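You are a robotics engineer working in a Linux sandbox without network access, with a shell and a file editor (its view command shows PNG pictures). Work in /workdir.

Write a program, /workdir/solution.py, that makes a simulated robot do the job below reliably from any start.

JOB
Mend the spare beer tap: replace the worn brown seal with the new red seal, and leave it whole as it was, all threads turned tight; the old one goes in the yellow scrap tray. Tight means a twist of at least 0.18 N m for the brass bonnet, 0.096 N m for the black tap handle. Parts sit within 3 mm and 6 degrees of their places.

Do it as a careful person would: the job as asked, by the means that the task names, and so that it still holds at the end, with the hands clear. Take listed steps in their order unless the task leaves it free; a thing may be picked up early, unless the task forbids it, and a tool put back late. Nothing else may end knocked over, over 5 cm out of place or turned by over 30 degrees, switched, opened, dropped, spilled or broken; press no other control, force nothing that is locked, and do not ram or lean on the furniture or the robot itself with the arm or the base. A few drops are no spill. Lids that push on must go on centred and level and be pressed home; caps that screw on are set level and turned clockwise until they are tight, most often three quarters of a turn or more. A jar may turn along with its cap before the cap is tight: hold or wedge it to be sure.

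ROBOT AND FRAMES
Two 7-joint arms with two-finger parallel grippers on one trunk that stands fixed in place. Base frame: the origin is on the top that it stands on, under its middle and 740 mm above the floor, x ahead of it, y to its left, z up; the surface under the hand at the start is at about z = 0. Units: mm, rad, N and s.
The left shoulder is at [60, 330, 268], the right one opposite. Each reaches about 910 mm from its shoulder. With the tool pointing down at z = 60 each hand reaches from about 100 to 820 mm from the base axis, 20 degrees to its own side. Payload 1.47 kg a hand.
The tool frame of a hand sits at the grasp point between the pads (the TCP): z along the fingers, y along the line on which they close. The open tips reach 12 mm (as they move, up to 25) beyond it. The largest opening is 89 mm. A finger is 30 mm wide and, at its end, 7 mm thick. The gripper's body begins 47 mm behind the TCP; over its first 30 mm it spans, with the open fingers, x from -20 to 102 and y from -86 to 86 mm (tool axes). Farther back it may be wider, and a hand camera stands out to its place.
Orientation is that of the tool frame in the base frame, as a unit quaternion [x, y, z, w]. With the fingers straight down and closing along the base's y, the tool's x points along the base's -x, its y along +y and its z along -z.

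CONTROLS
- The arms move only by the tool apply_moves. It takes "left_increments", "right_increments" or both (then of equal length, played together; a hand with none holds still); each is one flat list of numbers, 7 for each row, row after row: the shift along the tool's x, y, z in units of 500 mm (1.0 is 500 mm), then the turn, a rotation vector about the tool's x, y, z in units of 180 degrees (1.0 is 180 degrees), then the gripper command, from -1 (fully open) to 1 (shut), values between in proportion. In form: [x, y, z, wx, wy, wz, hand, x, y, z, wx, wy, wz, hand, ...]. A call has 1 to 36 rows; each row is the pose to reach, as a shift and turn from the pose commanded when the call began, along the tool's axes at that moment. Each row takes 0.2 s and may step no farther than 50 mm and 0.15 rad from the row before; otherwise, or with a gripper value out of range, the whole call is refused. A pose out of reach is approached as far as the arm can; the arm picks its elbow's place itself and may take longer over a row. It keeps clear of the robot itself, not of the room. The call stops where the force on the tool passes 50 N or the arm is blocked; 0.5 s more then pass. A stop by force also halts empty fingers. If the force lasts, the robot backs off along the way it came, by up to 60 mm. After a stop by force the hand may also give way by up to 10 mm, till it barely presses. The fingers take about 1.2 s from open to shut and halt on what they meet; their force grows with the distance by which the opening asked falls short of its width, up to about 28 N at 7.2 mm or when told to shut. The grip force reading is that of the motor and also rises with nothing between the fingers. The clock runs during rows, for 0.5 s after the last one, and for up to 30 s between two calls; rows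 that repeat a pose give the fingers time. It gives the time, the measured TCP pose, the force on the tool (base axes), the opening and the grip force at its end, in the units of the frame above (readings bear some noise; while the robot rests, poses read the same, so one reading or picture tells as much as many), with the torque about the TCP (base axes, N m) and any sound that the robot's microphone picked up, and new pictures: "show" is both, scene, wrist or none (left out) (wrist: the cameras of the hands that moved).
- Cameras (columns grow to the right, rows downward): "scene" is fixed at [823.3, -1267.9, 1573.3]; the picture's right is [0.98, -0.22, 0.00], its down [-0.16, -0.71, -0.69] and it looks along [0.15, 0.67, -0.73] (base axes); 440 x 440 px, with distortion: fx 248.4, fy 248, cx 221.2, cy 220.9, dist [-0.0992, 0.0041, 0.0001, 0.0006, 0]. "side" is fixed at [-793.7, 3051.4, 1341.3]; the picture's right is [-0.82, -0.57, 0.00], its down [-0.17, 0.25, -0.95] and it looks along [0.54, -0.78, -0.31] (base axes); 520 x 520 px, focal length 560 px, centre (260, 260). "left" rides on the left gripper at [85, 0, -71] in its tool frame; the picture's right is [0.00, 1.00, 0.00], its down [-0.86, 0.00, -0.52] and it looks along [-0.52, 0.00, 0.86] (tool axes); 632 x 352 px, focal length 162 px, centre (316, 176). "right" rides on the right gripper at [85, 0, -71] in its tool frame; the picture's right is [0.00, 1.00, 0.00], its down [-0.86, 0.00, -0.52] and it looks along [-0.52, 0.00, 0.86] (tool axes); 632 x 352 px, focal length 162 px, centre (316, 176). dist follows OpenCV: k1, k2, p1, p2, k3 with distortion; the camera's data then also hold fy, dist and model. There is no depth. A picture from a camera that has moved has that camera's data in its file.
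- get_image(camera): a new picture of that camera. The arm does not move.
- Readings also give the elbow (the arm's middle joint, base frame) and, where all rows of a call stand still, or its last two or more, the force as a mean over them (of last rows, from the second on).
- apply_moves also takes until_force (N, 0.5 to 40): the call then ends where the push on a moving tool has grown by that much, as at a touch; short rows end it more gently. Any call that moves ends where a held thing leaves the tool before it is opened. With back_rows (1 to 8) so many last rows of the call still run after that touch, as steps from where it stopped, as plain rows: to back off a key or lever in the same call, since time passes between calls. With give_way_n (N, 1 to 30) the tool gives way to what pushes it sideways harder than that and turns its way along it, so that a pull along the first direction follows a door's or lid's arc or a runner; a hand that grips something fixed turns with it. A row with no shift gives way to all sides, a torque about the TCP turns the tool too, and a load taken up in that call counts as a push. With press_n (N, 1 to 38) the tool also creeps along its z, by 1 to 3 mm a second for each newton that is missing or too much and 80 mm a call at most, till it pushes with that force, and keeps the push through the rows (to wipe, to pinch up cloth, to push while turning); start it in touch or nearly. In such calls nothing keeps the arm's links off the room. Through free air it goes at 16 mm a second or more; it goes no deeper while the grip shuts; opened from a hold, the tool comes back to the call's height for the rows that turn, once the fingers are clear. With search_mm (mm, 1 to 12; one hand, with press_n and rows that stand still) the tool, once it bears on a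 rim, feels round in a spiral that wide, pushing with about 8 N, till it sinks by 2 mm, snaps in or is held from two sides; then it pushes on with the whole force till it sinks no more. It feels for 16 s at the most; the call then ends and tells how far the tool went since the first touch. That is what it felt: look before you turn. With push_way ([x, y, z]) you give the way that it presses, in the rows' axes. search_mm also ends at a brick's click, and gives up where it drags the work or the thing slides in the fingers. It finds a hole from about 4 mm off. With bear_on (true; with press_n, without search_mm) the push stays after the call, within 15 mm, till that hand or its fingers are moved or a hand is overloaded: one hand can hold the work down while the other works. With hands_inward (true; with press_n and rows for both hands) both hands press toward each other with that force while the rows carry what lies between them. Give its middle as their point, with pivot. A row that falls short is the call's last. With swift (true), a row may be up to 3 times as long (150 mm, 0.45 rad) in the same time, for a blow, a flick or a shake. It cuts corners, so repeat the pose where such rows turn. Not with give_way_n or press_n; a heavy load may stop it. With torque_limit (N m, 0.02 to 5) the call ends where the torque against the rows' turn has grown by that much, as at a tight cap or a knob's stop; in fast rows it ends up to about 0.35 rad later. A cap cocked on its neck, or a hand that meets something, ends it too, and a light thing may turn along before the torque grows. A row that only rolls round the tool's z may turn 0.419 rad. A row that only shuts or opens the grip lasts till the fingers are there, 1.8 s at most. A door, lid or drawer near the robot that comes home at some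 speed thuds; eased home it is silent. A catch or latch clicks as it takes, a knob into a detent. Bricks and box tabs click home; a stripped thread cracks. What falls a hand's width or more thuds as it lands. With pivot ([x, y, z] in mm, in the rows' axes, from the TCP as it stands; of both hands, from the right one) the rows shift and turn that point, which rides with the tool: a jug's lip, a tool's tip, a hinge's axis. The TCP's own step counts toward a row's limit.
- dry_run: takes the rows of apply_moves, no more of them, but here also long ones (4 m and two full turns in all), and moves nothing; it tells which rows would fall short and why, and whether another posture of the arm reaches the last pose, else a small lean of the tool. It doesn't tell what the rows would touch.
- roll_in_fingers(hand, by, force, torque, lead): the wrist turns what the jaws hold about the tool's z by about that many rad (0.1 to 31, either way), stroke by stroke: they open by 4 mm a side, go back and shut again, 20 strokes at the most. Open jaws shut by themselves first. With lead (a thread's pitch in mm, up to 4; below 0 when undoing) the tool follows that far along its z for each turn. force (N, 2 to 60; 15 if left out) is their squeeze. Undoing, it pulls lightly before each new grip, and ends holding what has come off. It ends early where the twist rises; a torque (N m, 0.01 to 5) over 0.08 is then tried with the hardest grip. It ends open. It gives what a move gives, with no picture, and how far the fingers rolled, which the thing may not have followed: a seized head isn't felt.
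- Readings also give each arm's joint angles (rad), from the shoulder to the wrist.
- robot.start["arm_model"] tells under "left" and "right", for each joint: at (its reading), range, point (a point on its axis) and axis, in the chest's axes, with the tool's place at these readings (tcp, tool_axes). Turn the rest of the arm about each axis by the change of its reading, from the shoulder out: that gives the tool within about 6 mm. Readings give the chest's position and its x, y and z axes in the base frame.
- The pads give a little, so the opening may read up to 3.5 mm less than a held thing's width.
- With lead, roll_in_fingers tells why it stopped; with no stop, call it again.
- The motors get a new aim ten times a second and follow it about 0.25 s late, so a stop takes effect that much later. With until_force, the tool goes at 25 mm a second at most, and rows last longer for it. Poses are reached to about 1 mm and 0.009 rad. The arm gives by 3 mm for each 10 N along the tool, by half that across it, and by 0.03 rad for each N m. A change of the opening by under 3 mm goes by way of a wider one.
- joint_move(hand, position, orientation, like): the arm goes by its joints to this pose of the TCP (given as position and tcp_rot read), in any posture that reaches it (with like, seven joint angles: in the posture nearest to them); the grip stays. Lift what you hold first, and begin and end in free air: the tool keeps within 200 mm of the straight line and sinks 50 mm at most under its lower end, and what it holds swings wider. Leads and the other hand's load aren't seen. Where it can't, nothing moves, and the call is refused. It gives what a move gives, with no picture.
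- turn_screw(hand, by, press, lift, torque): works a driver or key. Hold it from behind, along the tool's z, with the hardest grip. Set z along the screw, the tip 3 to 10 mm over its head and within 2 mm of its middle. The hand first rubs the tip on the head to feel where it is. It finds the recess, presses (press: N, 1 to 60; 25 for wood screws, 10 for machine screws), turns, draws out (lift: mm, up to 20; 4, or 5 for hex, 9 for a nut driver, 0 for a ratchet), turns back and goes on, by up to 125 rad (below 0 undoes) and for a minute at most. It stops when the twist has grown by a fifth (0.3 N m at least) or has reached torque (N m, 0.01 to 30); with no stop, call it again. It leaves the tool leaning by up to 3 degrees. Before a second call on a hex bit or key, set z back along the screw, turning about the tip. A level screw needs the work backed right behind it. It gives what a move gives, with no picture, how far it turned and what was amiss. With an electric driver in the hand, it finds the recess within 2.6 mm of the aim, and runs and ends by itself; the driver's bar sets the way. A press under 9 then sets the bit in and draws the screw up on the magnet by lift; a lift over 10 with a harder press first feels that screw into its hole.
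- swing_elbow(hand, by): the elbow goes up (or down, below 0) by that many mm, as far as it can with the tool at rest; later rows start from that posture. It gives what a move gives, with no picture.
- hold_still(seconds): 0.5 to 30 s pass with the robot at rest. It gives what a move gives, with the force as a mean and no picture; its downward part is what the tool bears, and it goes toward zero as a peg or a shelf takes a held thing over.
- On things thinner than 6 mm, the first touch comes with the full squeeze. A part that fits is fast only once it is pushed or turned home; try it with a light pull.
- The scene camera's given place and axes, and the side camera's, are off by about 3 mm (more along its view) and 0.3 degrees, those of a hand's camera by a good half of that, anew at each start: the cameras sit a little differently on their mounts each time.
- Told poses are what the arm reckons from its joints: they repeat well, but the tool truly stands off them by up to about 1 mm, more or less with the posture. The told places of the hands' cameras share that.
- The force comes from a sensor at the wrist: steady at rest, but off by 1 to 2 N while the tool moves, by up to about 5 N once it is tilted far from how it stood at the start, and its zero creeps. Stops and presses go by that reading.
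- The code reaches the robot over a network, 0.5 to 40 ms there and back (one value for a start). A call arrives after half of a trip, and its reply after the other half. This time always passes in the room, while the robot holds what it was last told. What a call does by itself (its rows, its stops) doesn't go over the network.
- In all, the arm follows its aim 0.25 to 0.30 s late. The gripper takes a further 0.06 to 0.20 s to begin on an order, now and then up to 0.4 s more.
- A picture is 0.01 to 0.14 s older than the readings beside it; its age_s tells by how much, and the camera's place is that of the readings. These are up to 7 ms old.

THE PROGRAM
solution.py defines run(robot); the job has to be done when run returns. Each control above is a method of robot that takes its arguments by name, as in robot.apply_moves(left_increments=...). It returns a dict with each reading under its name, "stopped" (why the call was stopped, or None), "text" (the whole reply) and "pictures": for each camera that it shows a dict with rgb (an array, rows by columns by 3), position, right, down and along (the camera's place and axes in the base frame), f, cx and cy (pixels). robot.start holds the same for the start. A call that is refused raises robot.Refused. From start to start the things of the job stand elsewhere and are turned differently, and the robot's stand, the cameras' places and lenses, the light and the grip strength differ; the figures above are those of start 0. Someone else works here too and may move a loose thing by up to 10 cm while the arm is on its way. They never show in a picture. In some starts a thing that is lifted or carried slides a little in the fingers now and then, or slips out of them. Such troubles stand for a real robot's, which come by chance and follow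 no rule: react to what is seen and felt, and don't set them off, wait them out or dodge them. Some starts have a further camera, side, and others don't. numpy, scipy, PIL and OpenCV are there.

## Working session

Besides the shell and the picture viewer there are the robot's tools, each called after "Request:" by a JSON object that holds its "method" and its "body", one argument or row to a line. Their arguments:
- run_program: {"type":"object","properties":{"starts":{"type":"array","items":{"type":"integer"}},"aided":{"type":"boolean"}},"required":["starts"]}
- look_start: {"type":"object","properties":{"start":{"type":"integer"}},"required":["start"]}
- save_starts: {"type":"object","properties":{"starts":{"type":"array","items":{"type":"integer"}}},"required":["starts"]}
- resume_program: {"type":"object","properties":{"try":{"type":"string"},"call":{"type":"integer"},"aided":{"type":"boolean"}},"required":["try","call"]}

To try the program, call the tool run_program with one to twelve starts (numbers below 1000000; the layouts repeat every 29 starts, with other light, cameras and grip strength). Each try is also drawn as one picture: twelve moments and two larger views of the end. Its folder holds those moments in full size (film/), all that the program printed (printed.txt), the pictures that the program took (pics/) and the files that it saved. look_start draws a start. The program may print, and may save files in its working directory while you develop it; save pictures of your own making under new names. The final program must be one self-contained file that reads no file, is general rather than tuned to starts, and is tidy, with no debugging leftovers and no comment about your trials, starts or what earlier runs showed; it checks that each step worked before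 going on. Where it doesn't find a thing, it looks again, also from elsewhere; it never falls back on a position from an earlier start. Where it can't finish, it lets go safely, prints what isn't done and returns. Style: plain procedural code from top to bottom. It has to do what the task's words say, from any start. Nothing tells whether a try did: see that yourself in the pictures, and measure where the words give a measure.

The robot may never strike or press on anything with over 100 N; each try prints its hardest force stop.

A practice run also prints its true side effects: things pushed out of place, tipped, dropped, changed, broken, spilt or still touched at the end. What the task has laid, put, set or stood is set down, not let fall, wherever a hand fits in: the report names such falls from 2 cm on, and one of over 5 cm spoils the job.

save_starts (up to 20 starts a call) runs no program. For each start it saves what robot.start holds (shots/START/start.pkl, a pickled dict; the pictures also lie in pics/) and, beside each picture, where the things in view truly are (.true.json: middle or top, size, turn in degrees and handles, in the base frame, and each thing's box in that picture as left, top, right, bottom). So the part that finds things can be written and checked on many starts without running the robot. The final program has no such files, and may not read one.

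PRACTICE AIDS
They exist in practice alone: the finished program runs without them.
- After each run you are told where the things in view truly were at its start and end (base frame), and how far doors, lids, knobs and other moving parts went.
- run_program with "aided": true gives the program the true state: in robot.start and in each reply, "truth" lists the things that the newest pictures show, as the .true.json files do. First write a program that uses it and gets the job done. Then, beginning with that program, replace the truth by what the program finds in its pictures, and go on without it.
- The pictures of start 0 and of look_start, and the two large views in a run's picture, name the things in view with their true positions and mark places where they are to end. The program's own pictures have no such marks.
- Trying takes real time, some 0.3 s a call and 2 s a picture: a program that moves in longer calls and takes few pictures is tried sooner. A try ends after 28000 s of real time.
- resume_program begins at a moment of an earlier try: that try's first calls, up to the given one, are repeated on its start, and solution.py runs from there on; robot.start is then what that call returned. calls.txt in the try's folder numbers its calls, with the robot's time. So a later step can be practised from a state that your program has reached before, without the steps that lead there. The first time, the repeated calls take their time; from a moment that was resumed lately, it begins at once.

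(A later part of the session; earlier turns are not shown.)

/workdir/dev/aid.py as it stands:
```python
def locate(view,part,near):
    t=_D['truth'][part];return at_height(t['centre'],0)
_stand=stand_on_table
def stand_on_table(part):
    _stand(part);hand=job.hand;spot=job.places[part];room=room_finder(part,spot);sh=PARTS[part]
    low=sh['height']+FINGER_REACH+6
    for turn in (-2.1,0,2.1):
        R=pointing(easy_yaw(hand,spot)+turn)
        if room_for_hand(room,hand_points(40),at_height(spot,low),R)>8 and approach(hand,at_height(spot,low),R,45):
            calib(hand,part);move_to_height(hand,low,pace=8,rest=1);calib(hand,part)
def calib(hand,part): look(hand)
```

View /workdir/view/b18.png

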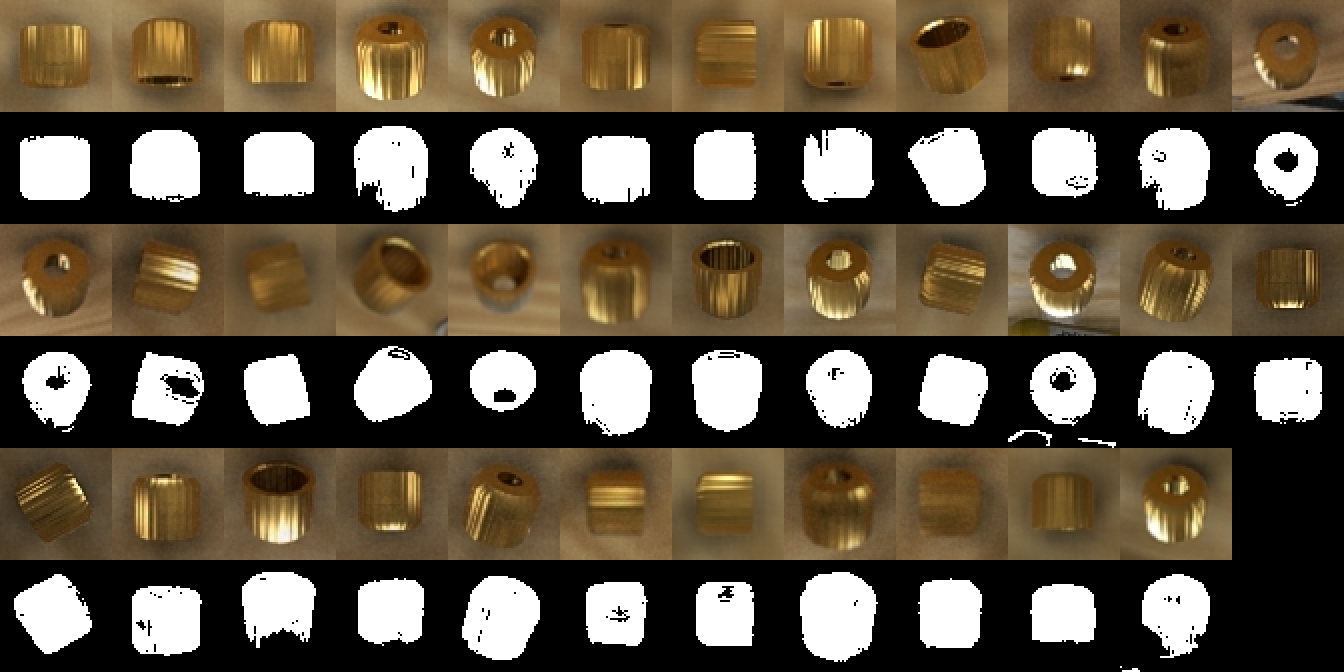

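```bash
cd /workdir; ls; wc -l src/*; cat dev/mk.sh; cat src/10_head* src/20_arm*
```

```text
dev
pics
runs
shots
solution.py
src
src_aided_backup
src_v016
start0
view
   81 src/10_head.py
  277 src/20_arm.py
  112 src/30_see.py
   99 src/35_fit.py
  213 src/40_map.py
  195 src/50_find.py
  418 src/70_work.py
 1395 total
#!/bin/bash
cd /workdir
case $1 in
 aid) cat src/*.py dev/aid.py dev/trace.py > solution.py;;
 dev) cat src/*.py $2 dev/trace.py > solution.py;;
 final) cat src/*.py > solution.py;;
esac
python3 -c "import ast;ast.parse(open('solution.py').read())" && wc -l solution.py
"""Mend the spare beer tap.

The tap's stem carries, from the bottom up, a seal, a white washer, the brass
bonnet and the black handle. One hand takes them off and stands them on the
table, lays the worn seal in the scrap tray, and builds the stack up again on
the new seal. Lengths are in mm, angles in rad, places in the base frame.
"""
from collections import namedtuple
from itertools import groupby, islice
from types import SimpleNamespace

import cv2
import numpy as np
from scipy import ndimage, optimize
from scipy.spatial.transform import Rotation

HANDS = ("right", "left")
UP = np.array([0.0, 0.0, 1.0])
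FULL_OPENING = 88.7
FINGER_REACH = 25.0         # from the TCP to the finger tips
FINGER_ROOM = 13.0          # the jaws open this much wider than a part
TIP_CLEARANCE = 1.6         # of the finger tips over the table
AMPLE_ROOM = 5.0            # round the hand, by the map
SCANT_ROOM = -4.0           # the map makes things a little larger than they are
TRAVEL_HEIGHT = 290.0
LEANS = (0.0, 0.35, -0.35, 0.6, -0.6, 0.75, -0.82, -0.97)    # below 0, the hand's camera is uppermost
EASY_LEANS = (-0.55, 0.6)
YAWS = np.radians(np.arange(0, 360, 15))

PITCH = 1.5                 # of both threads
THREAD_LENGTH = 4.5
STROKE = np.radians(285)    # one turn of the wrist between two grips
STEM_TOP = 146.3
PLATE_TOP = 5.0
TRAY_SIZE = (120.0, 90.0, 26.0)
TRAY_FLOOR = 4.0

# grip: height of the TCP over the part's foot; slide: how far it may slide and still be held;
# waist: where along it a toppled part is gripped; rests: (tilt, height of the waist) in which it
# can lie on the table; settle: from how much more tilt it falls into such a rest;
# seat: height of its foot on the tap; perches: heights at which it may hang loosely on the stem;
# twist: what makes its thread tight (N m); outline: (height, radius) from the foot up;
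# bores: radii of the holes in its foot and its top; likeness: how much of the outline must be seen.
RING = dict(width=22.0, height=8.0, grip=26.6, slide=7.0,
            waist=4.0, rests=[(0.0, 4.0), (np.pi / 2, 11.0)], settle=0.7,
            outline=[(0, 11.2), (8, 11.2)], bores=(5.4, 5.4), likeness=0.75)
PARTS = {
    "handle": dict(width=26.7, height=96.0, grip=78.0, slide=32.0,
                   waist=66.0, rests=[(0.0, 66.0), (1.505, 13.0)], settle=0.0,
                   seat=138.0, perches=[142.5], twist=0.096,
                   outline=[(15, 8.5), (28, 8.5), (57, 12.3), (74, 13.2), (86, 12.6), (93.4, 10.5)],
                   bores=(0.0, 0.0), likeness=0.62),
    "bonnet": dict(width=33.0, height=27.0, grip=30.0, slide=14.0,
                   waist=14.0, rests=[(0.0, 14.0), (np.pi / 2, 16.5), (np.pi, 13.5)], settle=0.35,
                   seat=100.8, perches=[123.0, 105.5], twist=0.18,
                   outline=[(0, 16.3), (20.4, 16.6), (27.5, 13.4)], bores=(12.6, 6.0), likeness=0.7),
    "washer": dict(RING, seat=116.0, perches=[138.0, 127.0, 116.0]),
    "worn seal": dict(RING, seat=108.0, perches=[138.0, 123.0, 108.0]),
    "new seal": dict(RING, seat=108.0, perches=[138.0, 123.0, 108.0]),
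}

CELL = 4.0                  # of the map of the table
MAP_X = np.arange(0.0, 720.0, CELL)
MAP_Y = np.arange(-900.0, 900.0, CELL)
MAP_LEVELS = np.array([0.0, 12.0, 21.0, 30.0, 50.0, 70.0, 100.0, 140.0, 190.0])
TALLEST = 270.0
LOW_THINGS = {"table": 0.0, "new seal": 8.0, "peg board": 20.0, "tray": TRAY_SIZE[2]}

Pose = namedtuple("Pose", "foot upward")    # of a part: the middle of its underside, and its axis

job = SimpleNamespace()     # all that is known of the robot and the table


class Unfinished(Exception):
    """The job cannot go on."""


class Setback(Exception):
    """A step went wrong in a way that allows another try."""


# ---------------------------------------------------------------- the arms

def first(items):
    return items[0]


def at_height(place, height):
    return np.array([place[0], place[1], height], float)


def apart(one, another):
    """Distance as seen from above."""
    return np.linalg.norm(np.asarray(one)[..., :2] - np.asarray(another)[..., :2], axis=-1)


def wrapped(angle):
    return (angle + np.pi) % (2 * np.pi) - np.pi


def pointing(yaw, lean=0.0):
    """Fingers down, leant about the line on which they close, then turned about the vertical."""
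    return Rotation.from_euler("ZY", [yaw, np.pi - lean])


def heading(direction):
    return np.arctan2(direction[1], direction[0])


def compass(count):
    """So many level directions, evenly spread."""
    angles = np.linspace(0, 2 * np.pi, count, endpoint=False)
    return np.c_[np.cos(angles), np.sin(angles), np.zeros(count)]


def other(hand):
    return HANDS[1 - HANDS.index(hand)]


def shoulder(hand):
    return job.arms[hand]["point"][0]


def easy_yaw(hand, place):
    """The yaw at which the wrist is in the middle of its range."""
    return heading(shoulder(hand)[:2] - place[:2])


def arm_chain(hand, joints):
    """Tool position and axes, and each joint's point and axis, at these joint angles."""
    arm = job.arms[hand]
    turn, shift = np.eye(3), job.chest
    points, axes = [], []
    for point, axis, change in zip(arm["point"], arm["axis"], joints - arm["at"]):
        points.append(turn @ point + shift)
        axes.append(turn @ axis)
        step = cv2.Rodrigues(axes[-1] * change)[0]
        turn, shift = step @ turn, step @ (shift - points[-1]) + points[-1]
    return turn @ arm["tcp"] + shift, turn @ arm["tool_axes"].T, np.array(points), np.array(axes)


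def posture(hand, position, rotation):
    """Elbow-up joint angles for a pose, well within the joints' ranges, or None."""
    arm = job.arms[hand]
    joints = np.array([heading(position - shoulder(hand)) * arm["axis"][0][2], -0.1, 0, 2.2, 0, 1.04, 0])
    moving = [0, 1, 3, 4, 5, 6]
    for _ in range(30):
        tcp, tool_axes, points, axes = arm_chain(hand, joints)
        turn = Rotation.from_matrix(rotation.as_matrix() @ tool_axes.T).as_rotvec()
        miss = np.r_[(position - tcp) / 300, turn]
        if np.abs(miss).max() < 2e-3:
            joints[6] = wrapped(joints[6])
            spare = np.minimum(joints - arm["range"][:, 0], arm["range"][:, 1] - joints)
            easy = spare.min() > 0.1 and spare[6] > 0.3 and joints[3] > 0.8 and joints[5] > 0.15
            return joints if easy else None
        jacobian = np.c_[np.cross(axes, tcp - points) / 300, axes][moving].T
        step = np.linalg.solve(jacobian.T @ jacobian + 1e-3 * np.eye(6), jacobian.T @ miss)
        joints[moving] += step / max(1.0, np.abs(step[:5]).max() / 0.3)
    return None


def measured(hand):
    return np.array(job.reading[hand + "_position"], float), Rotation.from_quat(job.reading[hand + "_tcp_rot"])


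def tcp_height(hand):
    return job.reading[hand + "_position"][2]


def opening(hand):
    return job.reading[hand + "_opening"]


def check_outcome(trouble):
    """Raise a Setback if the carried part has left the fingers, or the last move met with this trouble."""
    load = job.load
    if trouble or load and job.reading[load.hand + "_finger_force"] < 10:
        job.reading = job.robot.hold_still(seconds=1.0)
    if load and opening(load.hand) < load.width - 6:
        job.load = None
        job.places[load.part] = Pose(at_height(measured(load.hand)[0], 0), UP)
        job.missing.add(load.part)
        job.dropped.add(load.part)
        raise Setback(f"the {load.part} slipped out of the fingers")
    if trouble:
        raise Setback(trouble)


def rolled_since(rotation, hand):
    """How far the hand has rolled clockwise from this orientation."""
    return ((rotation.inv() * measured(hand)[1]).as_rotvec()[2] + 0.5) % (2 * np.pi) - 0.5


def move(hand, position=None, roll=0.0, pace=40.0, roll_pace=0.145, rest=0, **options):
    """Go straight to a position while rolling about the tool's z, by so much a row.

    Returns whether a limit among the options (until_force, torque_limit) ended the move.
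    """
    start, rotation = job.aims[hand]
    way = np.zeros(3) if position is None else position - start
    steps = int(np.clip(np.ceil(max(np.linalg.norm(way) / pace, abs(roll) / roll_pace)), 1, 36 - rest))
    whole = np.r_[rotation.inv().apply(way) / 500, 0, 0, roll / np.pi]
    shares = np.minimum(np.arange(1, steps + rest + 1) / steps, 1)
    rows = np.c_[np.outer(shares, whole), np.full(len(shares), job.grips[hand])]
    job.reading = job.robot.apply_moves(**{hand + "_increments": rows.ravel().tolist()}, **options)

    stop = job.reading["stopped"] or ""
    touched, twisted = "as much as was asked" in stop, "torque grew" in stop
    trouble = "" if touched or twisted else stop
    if "out of reach" in job.reading["text"]:
        trouble = f"the {hand} hand could not reach"
    if touched:
        way = way * ((measured(hand)[0] - start) @ way) / max(way @ way, 1e-9)
    if twisted:
        way, roll = way * rolled_since(rotation, hand) / roll, rolled_since(rotation, hand)
    turned = rotation * Rotation.from_rotvec(roll * UP)
    pivot = options.get("pivot", np.zeros(3))
    job.aims[hand] = measured(hand) if trouble else (start + way + rotation.apply(pivot) - turned.apply(pivot), turned)
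    check_outcome(trouble)
    return touched or twisted


def move_to_height(hand, height, **how):
    return move(hand, at_height(job.aims[hand][0], height), **how)


def rise(hand, by, **how):
    return move(hand, job.aims[hand][0] + by * UP, **how)


def lower_load(height):
    """Lower the carrying hand till its load rests on something. Returns how far over this height that is."""
    hand, over = job.load.hand, np.inf
    while move_to_height(hand, height - 8, pace=1.3, until_force=3):
        before, over = over, tcp_height(hand) - height
        if over < 1.5 or before - over < 0.7:
            break
        rise(hand, 1.5)
    return tcp_height(hand) - height


def draw_out(hand, position):
    """Go slowly to a position, a little more firmly each time that the load rubs. Returns whether it got there."""
    return not all(move(hand, position, pace=4, until_force=force) for force in (8, 10, 14, 18))


def set_jaws(hand, width):
    job.grips[hand] = float(np.clip(1 - 2 * width / FULL_OPENING, -1, 1))
    move(hand)
    if opening(hand) < width - 2:
        move(hand, rest=2)


def shut_on(hand, part):
    """Shut the jaws and tell whether they met something as wide as this part."""
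    width = PARTS[part]["width"]
    set_jaws(hand, 0)
    if opening(hand) > width + 2:
        move(hand, rest=2)
    return width - 3.5 < opening(hand) < width + 2


def hold(hand, part, pose):
    """Note that the hand has gripped a part at this pose, and how the part lies in the tool frame."""
    position, rotation = job.aims[hand]
    job.load = SimpleNamespace(hand=hand, part=part, width=opening(hand),
                               foot=rotation.inv().apply(pose.foot - position), upward=rotation.inv().apply(pose.upward))
    job.places.pop(part, None)
    job.missing.discard(part)


def release(hand):
    job.load = None
    if job.grips[hand] == 1:
        set_jaws(hand, opening(hand) + FINGER_ROOM)


def over_table(place):
    return at_height(place, max(place[2], TRAVEL_HEIGHT))


def withdraw(hand):
    """Back out the way the hand came, then go up to the height for travelling."""
    if hand in job.ways_out:
        move(hand, job.ways_out.pop(hand), pace=20)
    if job.aims[hand][0][2] < TRAVEL_HEIGHT - 5:
        move_to_height(hand, TRAVEL_HEIGHT, pace=30)


def joint_move(hand, position, rotation, joints):
    """Go to a pose in the posture nearest to these joint angles. Returns whether the arm found a way."""
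    try:
        job.reading = job.robot.joint_move(hand=hand, position=position.tolist(),
                                           orientation=rotation.as_quat().tolist(), like=joints.tolist())
    except job.robot.Refused:
        return False
    job.aims[hand] = measured(hand) if job.reading["stopped"] else (position, rotation)
    check_outcome(job.reading["stopped"])
    return True


def swing_to(hand, position, rotation):
    """Go by the joints to a pose high over the table, in one swing or else in three. Returns whether the arm could."""
    joints = posture(hand, position, rotation)
    if joints is None:
        return False
    withdraw(hand)
    if joint_move(hand, position, rotation, joints):
        return True
    for station in np.linspace(job.reading[hand + "_joint angles"], joints, 4)[1:-1]:
        tcp, tool_axes, _, _ = arm_chain(hand, station)
        joint_move(hand, over_table(tcp), Rotation.from_matrix(tool_axes), station)
    return joint_move(hand, position, rotation, joints)


def stand_aside(hand):
    """Take a hand out of the other one's way, to its own side."""
    for reach in (420, 320):
        place = at_height(shoulder(hand) + [100, np.sign(shoulder(hand)[1]) * reach, 0], 400)
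        if hand not in job.aside and swing_to(hand, place, pointing(easy_yaw(hand, place))):
            job.aside.add(hand)


def lead_in(position, rotation):
    """The point from which the hand goes along its fingers to a low position."""
    return position - 90 * rotation.apply(UP)


def has_posture_for(hand, position, rotation):
    """Whether an arm can take up a low pose, and the high one from which it comes down to it."""
    return all(posture(hand, point, rotation) is not None for point in (position, over_table(lead_in(position, rotation))))


def travel(hand, place, rotation):
    """Go over the table to above a place. Returns whether the arm could."""
    stand_aside(other(hand))
    job.aside.discard(hand)
    return swing_to(hand, over_table(place), rotation)


def in_reach(hand, waypoints):
    start, rotation = job.aims[hand]
    rows = [np.r_[rotation.inv().apply(point - start) / 500, 0, 0, 0, job.grips[hand]] for point in waypoints]
    return "every row is in reach" in job.robot.dry_run(**{hand + "_increments": np.ravel(rows).tolist()})["text"]


def approach(hand, position, rotation, short):
    """Come to so far short of a pose on the table, minding a touch. Returns whether the way was free."""
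    entry = lead_in(position, rotation)
    if not (travel(hand, entry, rotation) and in_reach(hand, [entry, position, entry, job.aims[hand][0]])):
        return False
    move_to_height(hand, max(entry[2], 150), pace=30)
    if move(hand, entry, pace=5, until_force=4):
        return False
    job.ways_out[hand] = entry
    return not move(hand, position - short * rotation.apply(UP), pace=5, rest=1, until_force=4)
```

```bash
cd /workdir; cat src/30_see* src/35_fit*
```

```text
# ---------------------------------------------------------------- pictures

def project(view, points):
    """Column and row of base-frame points; far outside the picture for points behind the camera."""
    local = (np.asarray(points, float) - view.position) @ view.axes.T
    depth = local[..., 2:]
    return np.where(depth > 1, view.centre + view.focal * local[..., :2] / np.maximum(depth, 1), -1e4)


def on_plane(view, pixels, height):
    """Where the rays through these pixels meet a level plane."""
    flat = (np.asarray(pixels, float) - view.centre) / view.focal
    rays = flat @ view.axes[:2] + view.axes[2]
    return view.position + rays * (height - view.position[2]) / np.minimum(rays[..., 2:], -1e-3)


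def marked(mask, pixels):
    """The mask's value at these pixels; False outside the picture."""
    columns, rows = np.moveaxis(np.rint(pixels).astype(int), -1, 0)
    inside = (columns >= 0) & (columns < mask.shape[1]) & (rows >= 0) & (rows < mask.shape[0])
    return inside & mask[np.where(inside, rows, 0), np.where(inside, columns, 0)]


def gripper_boxes(width):
    """The gripper at this opening as boxes in the tool frame: fingers, knuckles and body."""
    half = width / 2
    reach = FINGER_REACH - 13 * (width / FULL_OPENING) ** 3
    boxes = []
    for side in (1, -1):
        boxes += [((-15, 15), (side * half, side * (half + 7)), (reach - 15, reach)),
                  ((-15, 15), (side * half, side * (half + 13)), (reach - 36, reach - 15)),
                  ((-17, 17), (side * half, side * (half + 27)), (reach - 52, reach - 36)),
                  ((-19, 19), (side * min(half, 20), side * (half + 42)), (-47, reach - 52))]
    return boxes + [((-20, 20), (-half - 48, half + 48), (-77, -47)), ((-38, 38), (-66, 66), (-150, -77))]


def unhidden(view, hand):
    """Mask of the pixels that the hand's own gripper leaves free."""
    position, rotation = measured(hand)
    mask = np.ones(view.rgb.shape[:2], np.uint8)
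    for box in gripper_boxes(opening(hand))[:-1]:
        corners = np.array(np.meshgrid(*box), float).reshape(3, -1).T
        pixels = project(view, position + rotation.apply(corners))
        cv2.fillConvexPoly(mask, cv2.convexHull(pixels.astype(np.int32)), 0)
    mask[int(project(view, position + rotation.apply([38, 0, -52]))[1]):] = 0
    return ndimage.binary_erosion(mask, iterations=2, border_value=1)


def make_view(hand, picture):
    """A hand camera's picture, with its colours reckoned against those of the table top.

    light is the log of the brightness; red and blue are those channels' logs over the green one's.
    """
    view = SimpleNamespace(rgb=picture["rgb"], tool=measured(hand), masks={})
    view.axes = np.array([picture["right"], picture["down"], picture["along"]], float)
    view.position = np.array(picture["position"], float) + view.tool[1].apply(job.camera_shifts[hand])
    view.focal = np.array([picture["f"], picture.get("fy", picture["f"])])
    view.centre = np.array([picture["cx"], picture["cy"]]) - 0.5
    if picture.get("dist") is not None:
        lens = np.array([[view.focal[0], 0, view.centre[0]], [0, view.focal[1], view.centre[1]], [0, 0, 1]])
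        view.rgb = cv2.undistort(view.rgb, lens, np.array(picture["dist"], float))
    view.free = unhidden(view, hand)

    view.tones = cv2.GaussianBlur(view.rgb.astype(np.float32), (0, 0), 0.6)
    logs = np.log(view.tones + 8)
    colours = np.dstack([logs[..., 1], logs[..., 0] - logs[..., 1], logs[..., 2] - logs[..., 1]])
    grid = np.mgrid[100:460:6, -300:300:6, 0:1].reshape(3, -1).T + [0, view.position[1], 0]
    pixels = project(view, grid)
    columns, rows = np.rint(pixels[marked(view.free, pixels)]).astype(int).T
    samples = colours[rows, columns]
    if hand in job.table_colours:
        samples = samples[np.abs(samples - job.table_colours[hand])[:, 1:].max(axis=1) < 0.1]
    if len(samples) > 100:
        job.table_colours[hand] = np.median(samples, axis=0)
    table_colour = job.table_colours.get(hand, np.median(colours[view.free], axis=0))
    view.light, view.red, view.blue = np.moveaxis(colours - table_colour, -1, 0)
    return view


def look(hand):
    return make_view(hand, job.robot.get_image(camera=hand)["pictures"][hand])


def coloured_like(view, thing):
    """Mask of the pixels that have this thing's colour."""
    if thing in view.masks:
        return view.masks[thing]
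    light, red, blue = view.light, view.red, view.blue
    if thing == "table":
        mask = (light > -0.75) & (red > -0.08) & (red < 0.07) & (np.abs(blue) < 0.14)
    elif thing == "tray":
        mask = (blue < -0.4) & (red < 0.06) & (red > -0.15)
    elif thing == "peg board":
        mask = (light > -0.9) & (red > 0.06) & (red < 0.22) & (np.abs(blue) < 0.14)
    elif thing == "black":
        mask = (light < -0.7) & (red < 0.06) & (blue > -0.03)
    elif thing == "handle":
        mask = (light < -0.55 + np.maximum(blue, 0)) & (red < 0.09) & (blue > -0.14)
    elif thing == "bonnet":
        mask = (blue < -0.16) & (red > -0.15 * blue - 0.03) & (red < 0.45)
        glints_and_hollows = (light > 0.25) | (light < -0.9) & (red > 0.1)
        mask |= glints_and_hollows & ndimage.binary_dilation(ndimage.binary_opening(mask), iterations=3)
    elif thing == "washer":
        mask = (light > -0.55) & (blue - red > 0.27) & (red < -0.05)
    elif thing == "worn seal":
        mask = (light < -0.55) & (red > -0.05) & (red < 0.33) & (blue > -0.3)
        mask &= ndimage.binary_dilation(mask & (red > 0) & (blue + red > 0.11), iterations=4)
    else:
        mask = (red > 0.3) & (blue > -0.1)
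    return view.masks.setdefault(thing, mask & view.free)


# ---------------------------------------------------------------- fitting a part's shape to a picture

def visible_edges(part, pose, eye):
    """The curves that a part shows to an eye: its outline first, then the rim and the hole of its nearer end."""
    shape = PARTS[part]
    heights, radii = np.array(shape["outline"], float).T
    bore = shape["bores"][1]
    if (eye - pose.foot) @ pose.upward < 0:
        pose = Pose(pose.foot + heights[-1] * pose.upward, -pose.upward)
        heights, radii, bore = heights[-1] - heights[::-1], radii[::-1], shape["bores"][0]
    top = heights[-1]
    level = (eye - pose.foot) @ pose.upward
    toward = eye - pose.foot - level * pose.upward
    distance = np.linalg.norm(toward)
    slopes = np.diff(radii) / np.diff(heights)
    grazing = np.arccos(np.clip((radii[:-1] + slopes * (level - heights[:-1])) / distance, -1, 1))
    angles = np.r_[np.pi * (level < heights[0]), grazing.repeat(2), np.pi * (level > top)]
    half = np.c_[heights.repeat(2), radii.repeat(2), angles]
    paths = [np.r_[half[::-1] * [1, 1, -1], half]]
    if bore and level > top:
        paths += [np.array([(top, radii[-1], -grazing[-1]), (top, radii[-1], grazing[-1])]),
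                  np.array([(top, bore, -np.pi), (top, bore, np.pi)])]
        through = np.arccos(min(top * distance / level / (2 * bore), 1))
        if through:
            paths.append(np.array([(0, bore, np.pi - through), (0, bore, np.pi + through)]))
    frame = np.array([toward / distance, np.cross(pose.upward, toward) / distance, pose.upward])
    curves = []
    for path in paths:
        steps = np.diff(path, axis=0)
        along = np.r_[0, np.cumsum(np.hypot(steps[:, 0], steps[:, 1]) + path[1:, 1] * np.abs(steps[:, 2]))]
        stations = np.linspace(0, along[-1], int(along[-1]) + 2)
        height, radius, angle = (np.interp(stations, along, values) for values in path.T)
        curves.append(pose.foot + np.c_[radius * np.cos(angle), radius * np.sin(angle), height] @ frame)
    return curves


def either_side(view, curves, shifts, gap):
    """For each shift of the curves, the pixels that lie so far inside and outside them, where they are in sight."""
    points = np.concatenate(curves)
    normals = np.concatenate([np.gradient(project(view, curve), axis=0)[:, ::-1] * [1, -1] for curve in curves])
    normals /= np.linalg.norm(normals, axis=1, keepdims=True) + 1e-9
    shown = marked(view.free, project(view, points))
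    pixels = project(view, points[shown] + shifts[:, None])
    return pixels + gap * normals[shown], pixels - gap * normals[shown]


def colour_match(view, part, pose, shifts):
    """For each shift of a part, the share of its outline that has the part's colour inside and another outside."""
    outline = visible_edges(part, pose, view.position)[0]
    depth = max((pose.foot - view.position) @ view.axes[2], 50)
    gap = max(0.1 * PARTS[part]["width"] * view.focal[0] / depth, 1.4)
    inside, outside = either_side(view, [outline], shifts, gap)
    mask = coloured_like(view, part)
    return (marked(mask, inside) & ~marked(mask, outside)).sum(axis=1) / max(inside.shape[1], 0.8 * len(outline))


def edge_match(view, part, pose, shifts):
    """For each shift of a part, how sharply the picture changes across the part's edges."""
    sides = either_side(view, visible_edges(part, pose, view.position), shifts, 0.7)
    if not sides[0].size:
        return np.zeros(len(shifts))
    inside, outside = (cv2.remap(view.tones, pixels.astype(np.float32), None, cv2.INTER_CUBIC,
                                 borderMode=cv2.BORDER_REPLICATE) for pixels in sides)
    return np.sqrt(np.linalg.norm(inside - outside, axis=-1)).mean(axis=1)


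def enclosed(view, curves):
    """Mask of the pixels in sight that lie within these closed curves."""
    mask = np.zeros(view.free.shape, np.uint8)
    for curve in curves:
        pixels = project(view, curve)
        inward = pixels.mean(axis=0) - pixels
        pixels += 0.5 * inward / (np.linalg.norm(inward, axis=1, keepdims=True) + 1e-9)
        cv2.fillPoly(mask, [np.rint(16 * pixels).astype(np.int32)], 1, shift=4)
    return view.free & (mask > 0)


def hollow_match(view, part, pose):
    """The share of the bonnet's picture that is dark where it is open to the eye, and bright elsewhere."""
    if part != "bonnet":
        return 1.0
    curves = visible_edges(part, pose, view.position)
    body, hole = enclosed(view, curves[:1]), enclosed(view, curves[2:3])
    if not body.any():
        return 0.0
    dark = view.light < np.percentile(view.light[body], 75) - 0.5
    return np.mean((dark == hole)[body])


def best_fit(match, view, part, pose, span, steps):
    """Slide a part about on its level, within span and in ever finer steps. Returns the best match and its pose."""
    for step in steps:
        ticks = np.arange(-span, span + step / 2, step)
        shifts = np.array(np.meshgrid(ticks, ticks, [0.0])).reshape(3, -1).T
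        scores = match(view, part, pose, shifts)
        pose, span = Pose(pose.foot + shifts[scores == scores.max()].mean(axis=0), pose.upward), step
    return scores.max(), pose
```

```bash
cd /workdir; cat src/40_map* src/50_find*
```

```text
# ---------------------------------------------------------------- room to move

def map_cells():
    return np.stack(np.meshgrid(MAP_X, MAP_Y, indexing="ij"), axis=-1)


def cell_of(points):
    return (np.clip(np.rint((points[..., 0] - MAP_X[0]) / CELL).astype(int), 0, len(MAP_X) - 1),
            np.clip(np.rint((points[..., 1] - MAP_Y[0]) / CELL).astype(int), 0, len(MAP_Y) - 1))


def add_to_map(view):
    """Lower the map of heights wherever this view sees past a point to the table or to something known to be low."""
    cells = map_cells()
    near = apart(cells, view.position) < 1.4 * view.position[2]
    for level in MAP_LEVELS[MAP_LEVELS < view.position[2] - 60]:
        lower = np.any([coloured_like(view, thing) for thing, top in LOW_THINGS.items() if top <= level], axis=0)
        open_cells = near & (job.heights > level)
        pixels = project(view, np.c_[cells[open_cells], np.full(open_cells.sum(), level)])
        job.heights[open_cells] = np.where(marked(ndimage.median_filter(lower, 3), pixels), level, job.heights[open_cells])


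def tray_depth(points):
    """How far points lie within the tray's rim, as seen from above; below 0 outside it."""
    across = np.abs((points[..., :2] - job.tray.middle[:2]) @ job.tray.axes.T)
    return (np.array(TRAY_SIZE[:2]) / 2 - across).min(axis=-1)


def plate_depth(points):
    """How far points lie within the edge of the tap's foot plate; below 0 outside it."""
    axes = np.array([job.to_column, job.to_column[::-1] * [-1, 1]])
    return 45 - np.abs((points[..., :2] - job.axis - 65 * job.to_column) @ axes.T).max(axis=-1)


def floor_under(place):
    return TRAY_FLOOR if tray_depth(place) > 0 else PLATE_TOP if plate_depth(place) > 0 else 0.0


def rods(skip):
    """The tap, the tray's walls and the loose parts, but for one, as rods: (one end, other end, radius)."""
    def point(back, height):
        return at_height(job.axis + back * job.to_column, height)

    found = [(point(65, 0), point(65, 100), 24), (point(38, 90), point(45, 90), 21),     # column and flange
             (point(45, 90), point(-20, 90), 13), (point(0, 97), point(0, 112), 18),    # body
             (point(-25, 88), point(-42, 70), 8), (point(-42, 70), point(-47, 36), 7),  # spout
             (point(0, 112), point(0, STEM_TOP), 6)]
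    if "handle" in job.on_tap:
        found.append((point(0, STEM_TOP), point(0, 226), 15))
    corners = job.tray.middle[:2] + np.array([(1, 1), (1, -1), (-1, -1), (-1, 1)]) * TRAY_SIZE[:2] / 2 @ job.tray.axes
    found += [(at_height(corners[side - 1], height), at_height(corners[side], height), 4)
              for side in range(4) for height in (8, 22)]
    for part, (foot, upward) in job.places.items():
        if part != skip:
            radius = PARTS[part]["width"] / 2 + (12 if part == "handle" else 2)
            found.append((foot - 4 * upward, foot + (PARTS[part]["height"] - 8) * upward, radius))
    return found


def room_finder(part):
    """A function that tells how much room there is round points, with this part left out."""
    cells = map_cells()
    ceiling = np.where(apart(cells, job.axis - 15 * job.to_column) < 45, MAP_LEVELS[1], TALLEST)
    ceiling[plate_depth(cells) > -13] = MAP_LEVELS[1]
    ceiling[tray_depth(cells) > -8] = 0
    heights = np.where(plate_depth(cells) > 0, MAP_LEVELS[1], np.minimum(job.heights, ceiling))
    if part in job.places:
        heights[apart(cells, waist_of(part, job.places[part])) < PARTS[part]["width"] / 2 + 10] = 0
    distances = np.array([ndimage.distance_transform_edt(heights <= level) - ndimage.distance_transform_edt(heights > level)
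                          for level in MAP_LEVELS])
    distances = CELL * (distances - np.sign(distances) / 2)
    obstacles = rods(part)

    def room(points):
        level = np.maximum(np.searchsorted(MAP_LEVELS, points[..., 2], "right") - 1, 0)
        least = np.where(points[..., 2] > TALLEST, 1e3, distances[(level, *cell_of(points))])
        for start, end, radius in obstacles:
            share = np.clip((points - start) @ (end - start) / ((end - start) @ (end - start)), 0, 1)
            nearest = start + share[..., None] * (end - start)
            least = np.minimum(least, np.linalg.norm(points - nearest, axis=-1) - radius)
        return least

    return room


def hand_points(width):
    """Points all through the gripper, the gap between its fingers, its camera and the wrist, in the tool frame."""
    boxes = gripper_boxes(width) + [((-15, 15), (-width / 2, width / 2), (-10, FINGER_REACH)),
                                    ((20, 70), (-42, 42), (-115, -47)), ((70, 104), (-42, 42), (-115, -66)),
                                    ((-48, 48), (-48, 48), (-290, -150))]
    clouds = []
    for box in boxes:
        spacing = 7 if box[2][1] > -20 else 17
        ticks = [np.linspace(low, high, int(abs(high - low) / spacing) + 2) for low, high in box]
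        clouds.append(np.array(np.meshgrid(*ticks)).reshape(3, -1).T)
    return np.concatenate(clouds)


def room_for_hand(room, cloud, position, rotation):
    """The least room round the hand at a pose and on its way there."""
    points, entry = rotation.apply(cloud), lead_in(position, rotation)
    return min(room(points + station).min() for station in [*np.linspace(position, entry, 4), entry + 40 * UP])


def waist_of(part, pose):
    return pose.foot + PARTS[part]["waist"] * pose.upward


def tip_drop(rotation):
    """How far the lowest corner of the finger tips lies under the TCP."""
    across, _, fingers = rotation.as_matrix().T
    return 15 * abs(across[2]) - FINGER_REACH * fingers[2]


def resting_pose(part, place, rest, direction):
    """The pose of a part that rests with its waist over a place, tilted toward a level direction."""
    tilt, height = rest
    upward = Rotation.from_euler("ZY", [heading(direction), tilt]).apply(UP)
    return Pose(place + height * UP - PARTS[part]["waist"] * upward, upward)


def best_rest(part, upward):
    """The most upright rest into which a part with this axis in the tool frame can be put, and the lean for that."""
    shape = PARTS[part]
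    standing = np.arctan2(-upward[0], -upward[2])
    choices = []
    for rest in shape["rests"]:
        exact = min(wrapped(standing + rest[0]), wrapped(standing - rest[0]), key=abs)
        lean = np.clip(np.clip(exact, *EASY_LEANS), exact - shape["settle"], exact + shape["settle"])
        choices.append((max(0, min(LEANS) - lean - 0.05, lean - max(LEANS) - 0.03), rest, lean))
    return min(choices)[1:]


def grip_position(part, pose, rotation):
    """Where the TCP must be to grip a part. A leaning hand takes a flat ring with the lower corner of its pads."""
    shape = PARTS[part]
    across, _, fingers = rotation.as_matrix().T
    waist, upright = waist_of(part, pose), pose.upward[2] > 0.5
    pinch = (FINGER_REACH - 4) * fingers
    if upright and shape["height"] < 10:
        pinch = pinch - 10 * np.sign(round(across[2], 1)) * across
    tips = floor_under(waist) + (shape["grip"] - FINGER_REACH if upright else TIP_CLEARANCE)
    return at_height(waist - pinch, tips + tip_drop(rotation))


def grips(part, pose):
    """(rank, position, rotation) of the grips on a part. The rank begins with the tilt at which it can be put down."""
    for yaw in YAWS if abs(pose.upward[2]) > 0.5 else heading(pose.upward) + np.array([0, np.pi]):
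        for lean in LEANS:
            rotation = pointing(yaw, lean)
            rest, next_lean = best_rest(part, rotation.inv().apply(pose.upward))
            yield (rest[0], round(max(abs(lean), abs(next_lean)), 2)), grip_position(part, pose, rotation), rotation


def ways_to_reach(part, hands, choices, least_room):
    """Those ranked poses for handling a part that have room and reach, as (hand, position, rotation), the best first."""
    room, cloud = room_finder(part), hand_points(PARTS[part]["width"] + FINGER_ROOM)
    if job.load:
        cloud = np.r_[cloud, np.linspace(job.load.foot, waist_of(part, job.load), 8)]
    cramped = []
    for _, group in groupby(sorted(choices, key=first), first):
        ways = [(room_for_hand(room, cloud, position, rotation), position, rotation) for _, position, rotation in group]
        for hand in hands:
            easy = pointing(easy_yaw(hand, ways[0][1])).inv()
            for spare, position, rotation in sorted(ways, key=lambda way: 2 * (easy * way[2]).magnitude() - min(way[0], 25)):
                if spare > least_room and has_posture_for(hand, position, rotation):
                    if spare > AMPLE_ROOM:
                        yield hand, position, rotation
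                    else:
                        cramped.append((-spare, hand, position, rotation))
    for way in sorted(cramped, key=first):
        yield way[1:]


def ways_to_set_down(place, least_room):
    """(position, rotation, pose of the part) for putting the carried part down, so that it can be righted if need be."""
    load = job.load
    rest, lean = best_rest(load.part, load.upward)
    choices = []
    for yaw in YAWS:
        rotation = pointing(yaw, lean)
        position = place + rest[1] * UP - rotation.apply(waist_of(load.part, load))
        choices.append((0, at_height(position, max(position[2], place[2] + tip_drop(rotation))), rotation))
    for _, position, rotation in list(ways_to_reach(load.part, [load.hand], choices, least_room)):
        pose = resting_pose(load.part, place, rest, rotation.apply(load.upward))
        righting = (grip for grip in grips(load.part, pose) if grip[0][0] < rest[0])
        if rest[0] == 0 or any(ways_to_reach(load.part, HANDS, righting, 2 * AMPLE_ROOM)):
            yield position, rotation, pose


def free_spots(part, hands):
    """Bare places near the tap where these hands can stand a part, the best first."""
    room = room_finder(part)
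    offsets = np.mgrid[-240:241:20, -300:301:20, 0:1].reshape(3, -1).T
    spots = at_height(job.axis, 0) + offsets
    merit = (np.minimum(room(spots + UP), 55) + 0.6 * np.minimum(room(spots + 80 * UP), 120)
             - 0.1 * apart(spots, job.axis) - 0.3 * np.maximum(220 - spots[:, 0], 0)
             - 0.4 * np.maximum(300 - apart(spots, shoulder(other(job.hand))), 0))
    if part == "handle":
        for place in [job.tray.middle, *(pose.foot for pose in job.places.values())]:
            merit += 0.5 * np.minimum(apart(spots, place), 170)
        for share in (0.2, 0.4, 0.6, 0.8):
            merit -= 4 * np.maximum(35 - room(at_height(job.axis, 200) + share * offsets), 0)
    merit[(room(spots + UP) < 30) | (tray_depth(spots) > -30)] = -np.inf
    while merit.max() > -np.inf:
        spot = spots[merit.argmax()]
        merit[merit.argmax()] = -np.inf
        if all(has_posture_for(hand, spot + shift + RING["grip"] * UP, pointing(easy_yaw(hand, spot)))
               for hand in hands for shift in ([20, 20, 0], [20, -20, 0], [-20, 20, 0], [-20, -20, 0])):
            merit[apart(spots, spot) < 45] = -np.inf
            yield spot


# ---------------------------------------------------------------- finding things

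def spot_tap(views, around, span, step):
    """The place where the views best show a slim black handle over a brass bonnet, and how well (up to 1)."""
    ticks = [np.arange(-reach, reach + step, step) for reach in span]
    places = np.array(np.meshgrid(*ticks, [0.0])).reshape(3, -1).T + at_height(around, 0)
    total, seen = np.zeros(len(places)), np.zeros(len(places))
    for view in views:
        black, brass = coloured_like(view, "black"), coloured_like(view, "bonnet")
        brass = ndimage.binary_closing(brass, iterations=2)
        toward = at_height(view.position, 0) - places
        toward /= np.linalg.norm(toward, axis=1, keepdims=True) + 1e-9
        beside = np.cross(toward, UP)

        def share(mask, offsets):
            return np.mean([marked(mask, project(view, places + front * toward + side * beside + height * UP))
                            for front, side, height in offsets], axis=0)

        handle = [(0, side, height) for side in (-9, 0, 9) for height in (195, 210, 225)] + [(-7, 0, 230)]
        air = [(0, side, height) for side in (-22, 22) for height in (210, 228)] + [(-22, 0, 238)]
        bonnet = [(14, 0, 108), (14, 0, 118), (10, 10, 114), (10, -10, 114), (2, 14, 114), (2, -14, 114)]
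        visible = share(view.free, handle + bonnet) > 0.9
        total += visible * (0.6 * share(black, handle) + 0.4 * share(brass, bonnet) - 0.4 * share(black, air))
        seen += visible
    score = total / np.maximum(seen, 2)
    return places[score >= score.max() - 0.03].mean(axis=0)[:2] if step < 2 else places[score.argmax(), :2], score.max()


def spot_column(views):
    """The direction from the tap's stem to its dark column."""
    ways = compass(180)
    tops = at_height(job.axis, 108) + 65 * ways[:, None] + 17 * ways[None, ::15]
    score = sum(marked(coloured_like(view, "black"), project(view, tops)).mean(axis=1) for view in views)
    way = ways[score > 0.9 * score.max()].mean(axis=0)[:2]
    return way / np.linalg.norm(way)


def look_round(hand, place):
    """Views from high over a place, with the hand turned to several sides."""
    return [look(hand) for turn in (-2.3, -0.8, 0.8, 2.3)
            if travel(hand, at_height(place, 310), pointing(easy_yaw(hand, place) + turn))]


def lookouts(near):
    """(hand, place) from which to search the table, the nearest to this place first."""
    places = [np.array([x, y]) for x in (220.0, 400.0) for y in np.arange(-600.0, 601.0, 200.0)]
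    return [(nearer_hand(place), place) for place in sorted(places, key=lambda place: apart(place, near))]


def strain(hand, place):
    """How far a place lies outside the ring in which a hand works with ease."""
    distance = apart(place, shoulder(hand))
    return max(0, 265 - distance, distance - 570) + 0.03 * abs(distance - 430)


def nearer_hand(place):
    return min(HANDS, key=lambda hand: strain(hand, place) + 6 * (hand in job.aside))


def find_tap():
    """Find the tap and map the table round it. Returns the views taken."""
    views = [make_view(hand, job.reading["pictures"][hand]) if hand in job.reading["pictures"] else look(hand)
             for hand in HANDS]
    elsewhere = lookouts((measured("left")[0] + measured("right")[0]) / 2)
    while True:
        guess, score = spot_tap(views, (350, 0), (250, 750), 5)
        if score > 0.25:
            job.hand = nearer_hand(guess)
            close = look_round(job.hand, guess)
            views += close
            job.axis, score = spot_tap(close, guess, (45, 45), 1)
            if score > 0.6:
                break
        if not elsewhere:
            raise Unfinished("the tap was not found")
        views += look_round(*elsewhere.pop(0))
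    job.to_column = spot_column(close)
    for view in views:
        add_to_map(view)
    return views[::-1]


def spot_tray(views):
    """The middle of the yellow tray's floor and the directions of its sides, if a view shows the whole tray."""
    found = [(16, None)]
    for view in views:
        mask = ndimage.binary_closing(ndimage.binary_opening(coloured_like(view, "tray")), iterations=2)
        in_sight = ndimage.binary_erosion(view.free, iterations=4)
        for outline in cv2.findContours(mask.astype(np.uint8), cv2.RETR_EXTERNAL, cv2.CHAIN_APPROX_NONE)[0]:
            rim = on_plane(view, outline[:, 0], TRAY_SIZE[2] - 4)[:, :2].astype(np.float32)
            if cv2.contourArea(rim) > 0.55 * TRAY_SIZE[0] * TRAY_SIZE[1] and marked(in_sight, outline).all():
                middle, sides, angle = cv2.minAreaRect(rim)
                turn = Rotation.from_euler("z", angle + 90 * (sides[1] > sides[0]), degrees=True)
                tray = SimpleNamespace(middle=at_height(middle, TRAY_FLOOR), axes=turn.as_matrix()[:2, :2].T)
                found.append((np.abs(np.sort(sides)[::-1] - TRAY_SIZE[:2]).max(), tray))
    return min(found, key=first)[1]


def ground_share(view, place, radii, *grounds):
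    """The share of circles round a place that is coloured like one of these grounds, of what is in sight."""
    pixels = project(view, np.concatenate([place + radius * compass(36) for radius in radii]))
    bare = np.any([marked(coloured_like(view, ground), pixels) for ground in grounds], axis=0)
    return bare.sum() / max(marked(view.free, pixels).sum(), 1)


def stances(view, part, pixel, room=None):
    """The poses in which a part may rest with its waist at a pixel: upright and, if it fell, in its other rests.

    With room, those are left out that lie in or behind something that was there before.
    """
    for tilt, height in PARTS[part]["rests"][:None if part in job.dropped else 1]:
        floor = floor_under(on_plane(view, pixel, height))
        place = at_height(on_plane(view, pixel, floor + height), floor)
        sight = np.linspace(on_plane(view, pixel, floor + max(height, 10)), view.position, 80)
        if room is None or room(np.r_[sight, [place + 10 * UP]]).min() > 2:
            for direction in compass(48 if np.sin(tilt) > 0.5 else 1):
                yield resting_pose(part, place, (tilt, height), direction)


def patches(view, part):
    """The pixels over the table that lie amid a patch of a part's colour and roughly its width."""
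    mask = ndimage.binary_fill_holes(coloured_like(view, part))
    inset = cv2.GaussianBlur(cv2.distanceTransform(mask.astype(np.uint8), cv2.DIST_L2, 5), (0, 0), 1)
    peaks = (inset > 1) & (inset == ndimage.maximum_filter(inset, 9))
    pixels = np.argwhere(peaks)[:, ::-1]
    places = on_plane(view, pixels, PARTS[part]["width"] / 2)
    sizes = 2 * inset[peaks] * ((places - view.position) @ view.axes[2]) / view.focal[0] / PARTS[part]["width"]
    return pixels[(sizes > 0.3) & (sizes < 2) & (places[:, 0] > 30) & (places[:, 0] < 680)
                  & (apart(places, view.position) < 1.4 * view.position[2])]


def spot_part(views, part):
    """The pose in which the views best show a part on the table, or None. Its last known place is favoured."""
    last, room = waist_of(part, job.places[part]), room_finder(part)
    found = []
    for view in views:
        choices = [stances(view, part, pixel, None if part == "new seal" else room) for pixel in patches(view, part)]
        if part not in job.missing and marked(view.free, project(view, last)):
            choices.append(stances(view, part, project(view, last)))
        for poses in choices:
            fits = [best_fit(colour_match, view, part, pose, 12, (2, 0.7)) for pose in poses]
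            if not fits:
                continue
            score, pose = max(fits, key=first)
            place = at_height(waist_of(part, pose), 0)
            ground = ground_share(view, place, (28, 40), "table", "tray")
            if score > PARTS[part]["likeness"] and ground > 0.2:
                merit = score + 0.2 * ground - 0.1 * np.log1p(apart(place, last) / 50) - 0.08 * len(misses_at(part, place))
                found.append((merit, view, [pose for share, pose in fits if share > score - 0.2]))
    if not found:
        return None
    _, view, poses = max(found, key=first)
    return best_fit(edge_match, view, part, max(poses, key=lambda pose: support(views, part, pose)), 3.5, (0.5, 0.1))[1]


def support(views, part, pose):
    """How well the views together bear out this pose. A part that readily falls on its end is favoured there."""
    total = 0.0
    for view in views:
        sharpness, fitted = best_fit(edge_match, view, part, pose, 4, (1, 0.33))
        total += sharpness * hollow_match(view, part, fitted)
    return total * (1 + 0.3 * PARTS[part]["settle"] * abs(pose.upward[2]))


def misses_at(part, place):
    """The orientations in which a hand has come to this place for a part in vain."""
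    return [rotation for name, where, rotation in job.misses if name == part and apart(where, place) < 25]


def search(name, spot, near, views=()):
    """Apply spot to the views, then to new ones from over a place and from elsewhere, till it finds the thing."""
    found = spot(views)
    for hand, place in [(job.hand, near), *lookouts(near)[:10]]:
        if found is None:
            found = spot(look_round(hand, place))
    if found is None:
        raise Unfinished(f"the {name} was not found")
    return found


def find_part(part, views=()):
    job.places[part] = search(part, lambda views: spot_part(views, part), job.places[part].foot, views)
    job.missing.discard(part)


def survey():
    """Find the tap, the tray and the new seal, and choose the hand that reaches them best."""
    views = find_tap()
    job.tray = search("scrap tray", spot_tray, job.axis, views)
    job.places["new seal"] = Pose(at_height(job.axis, 0), UP)
    find_part("new seal", views)
    places = [job.axis] * 3 + [job.tray.middle, job.places["new seal"].foot]
    job.hand = min(HANDS, key=lambda hand: sum(strain(hand, place) for place in places))
```

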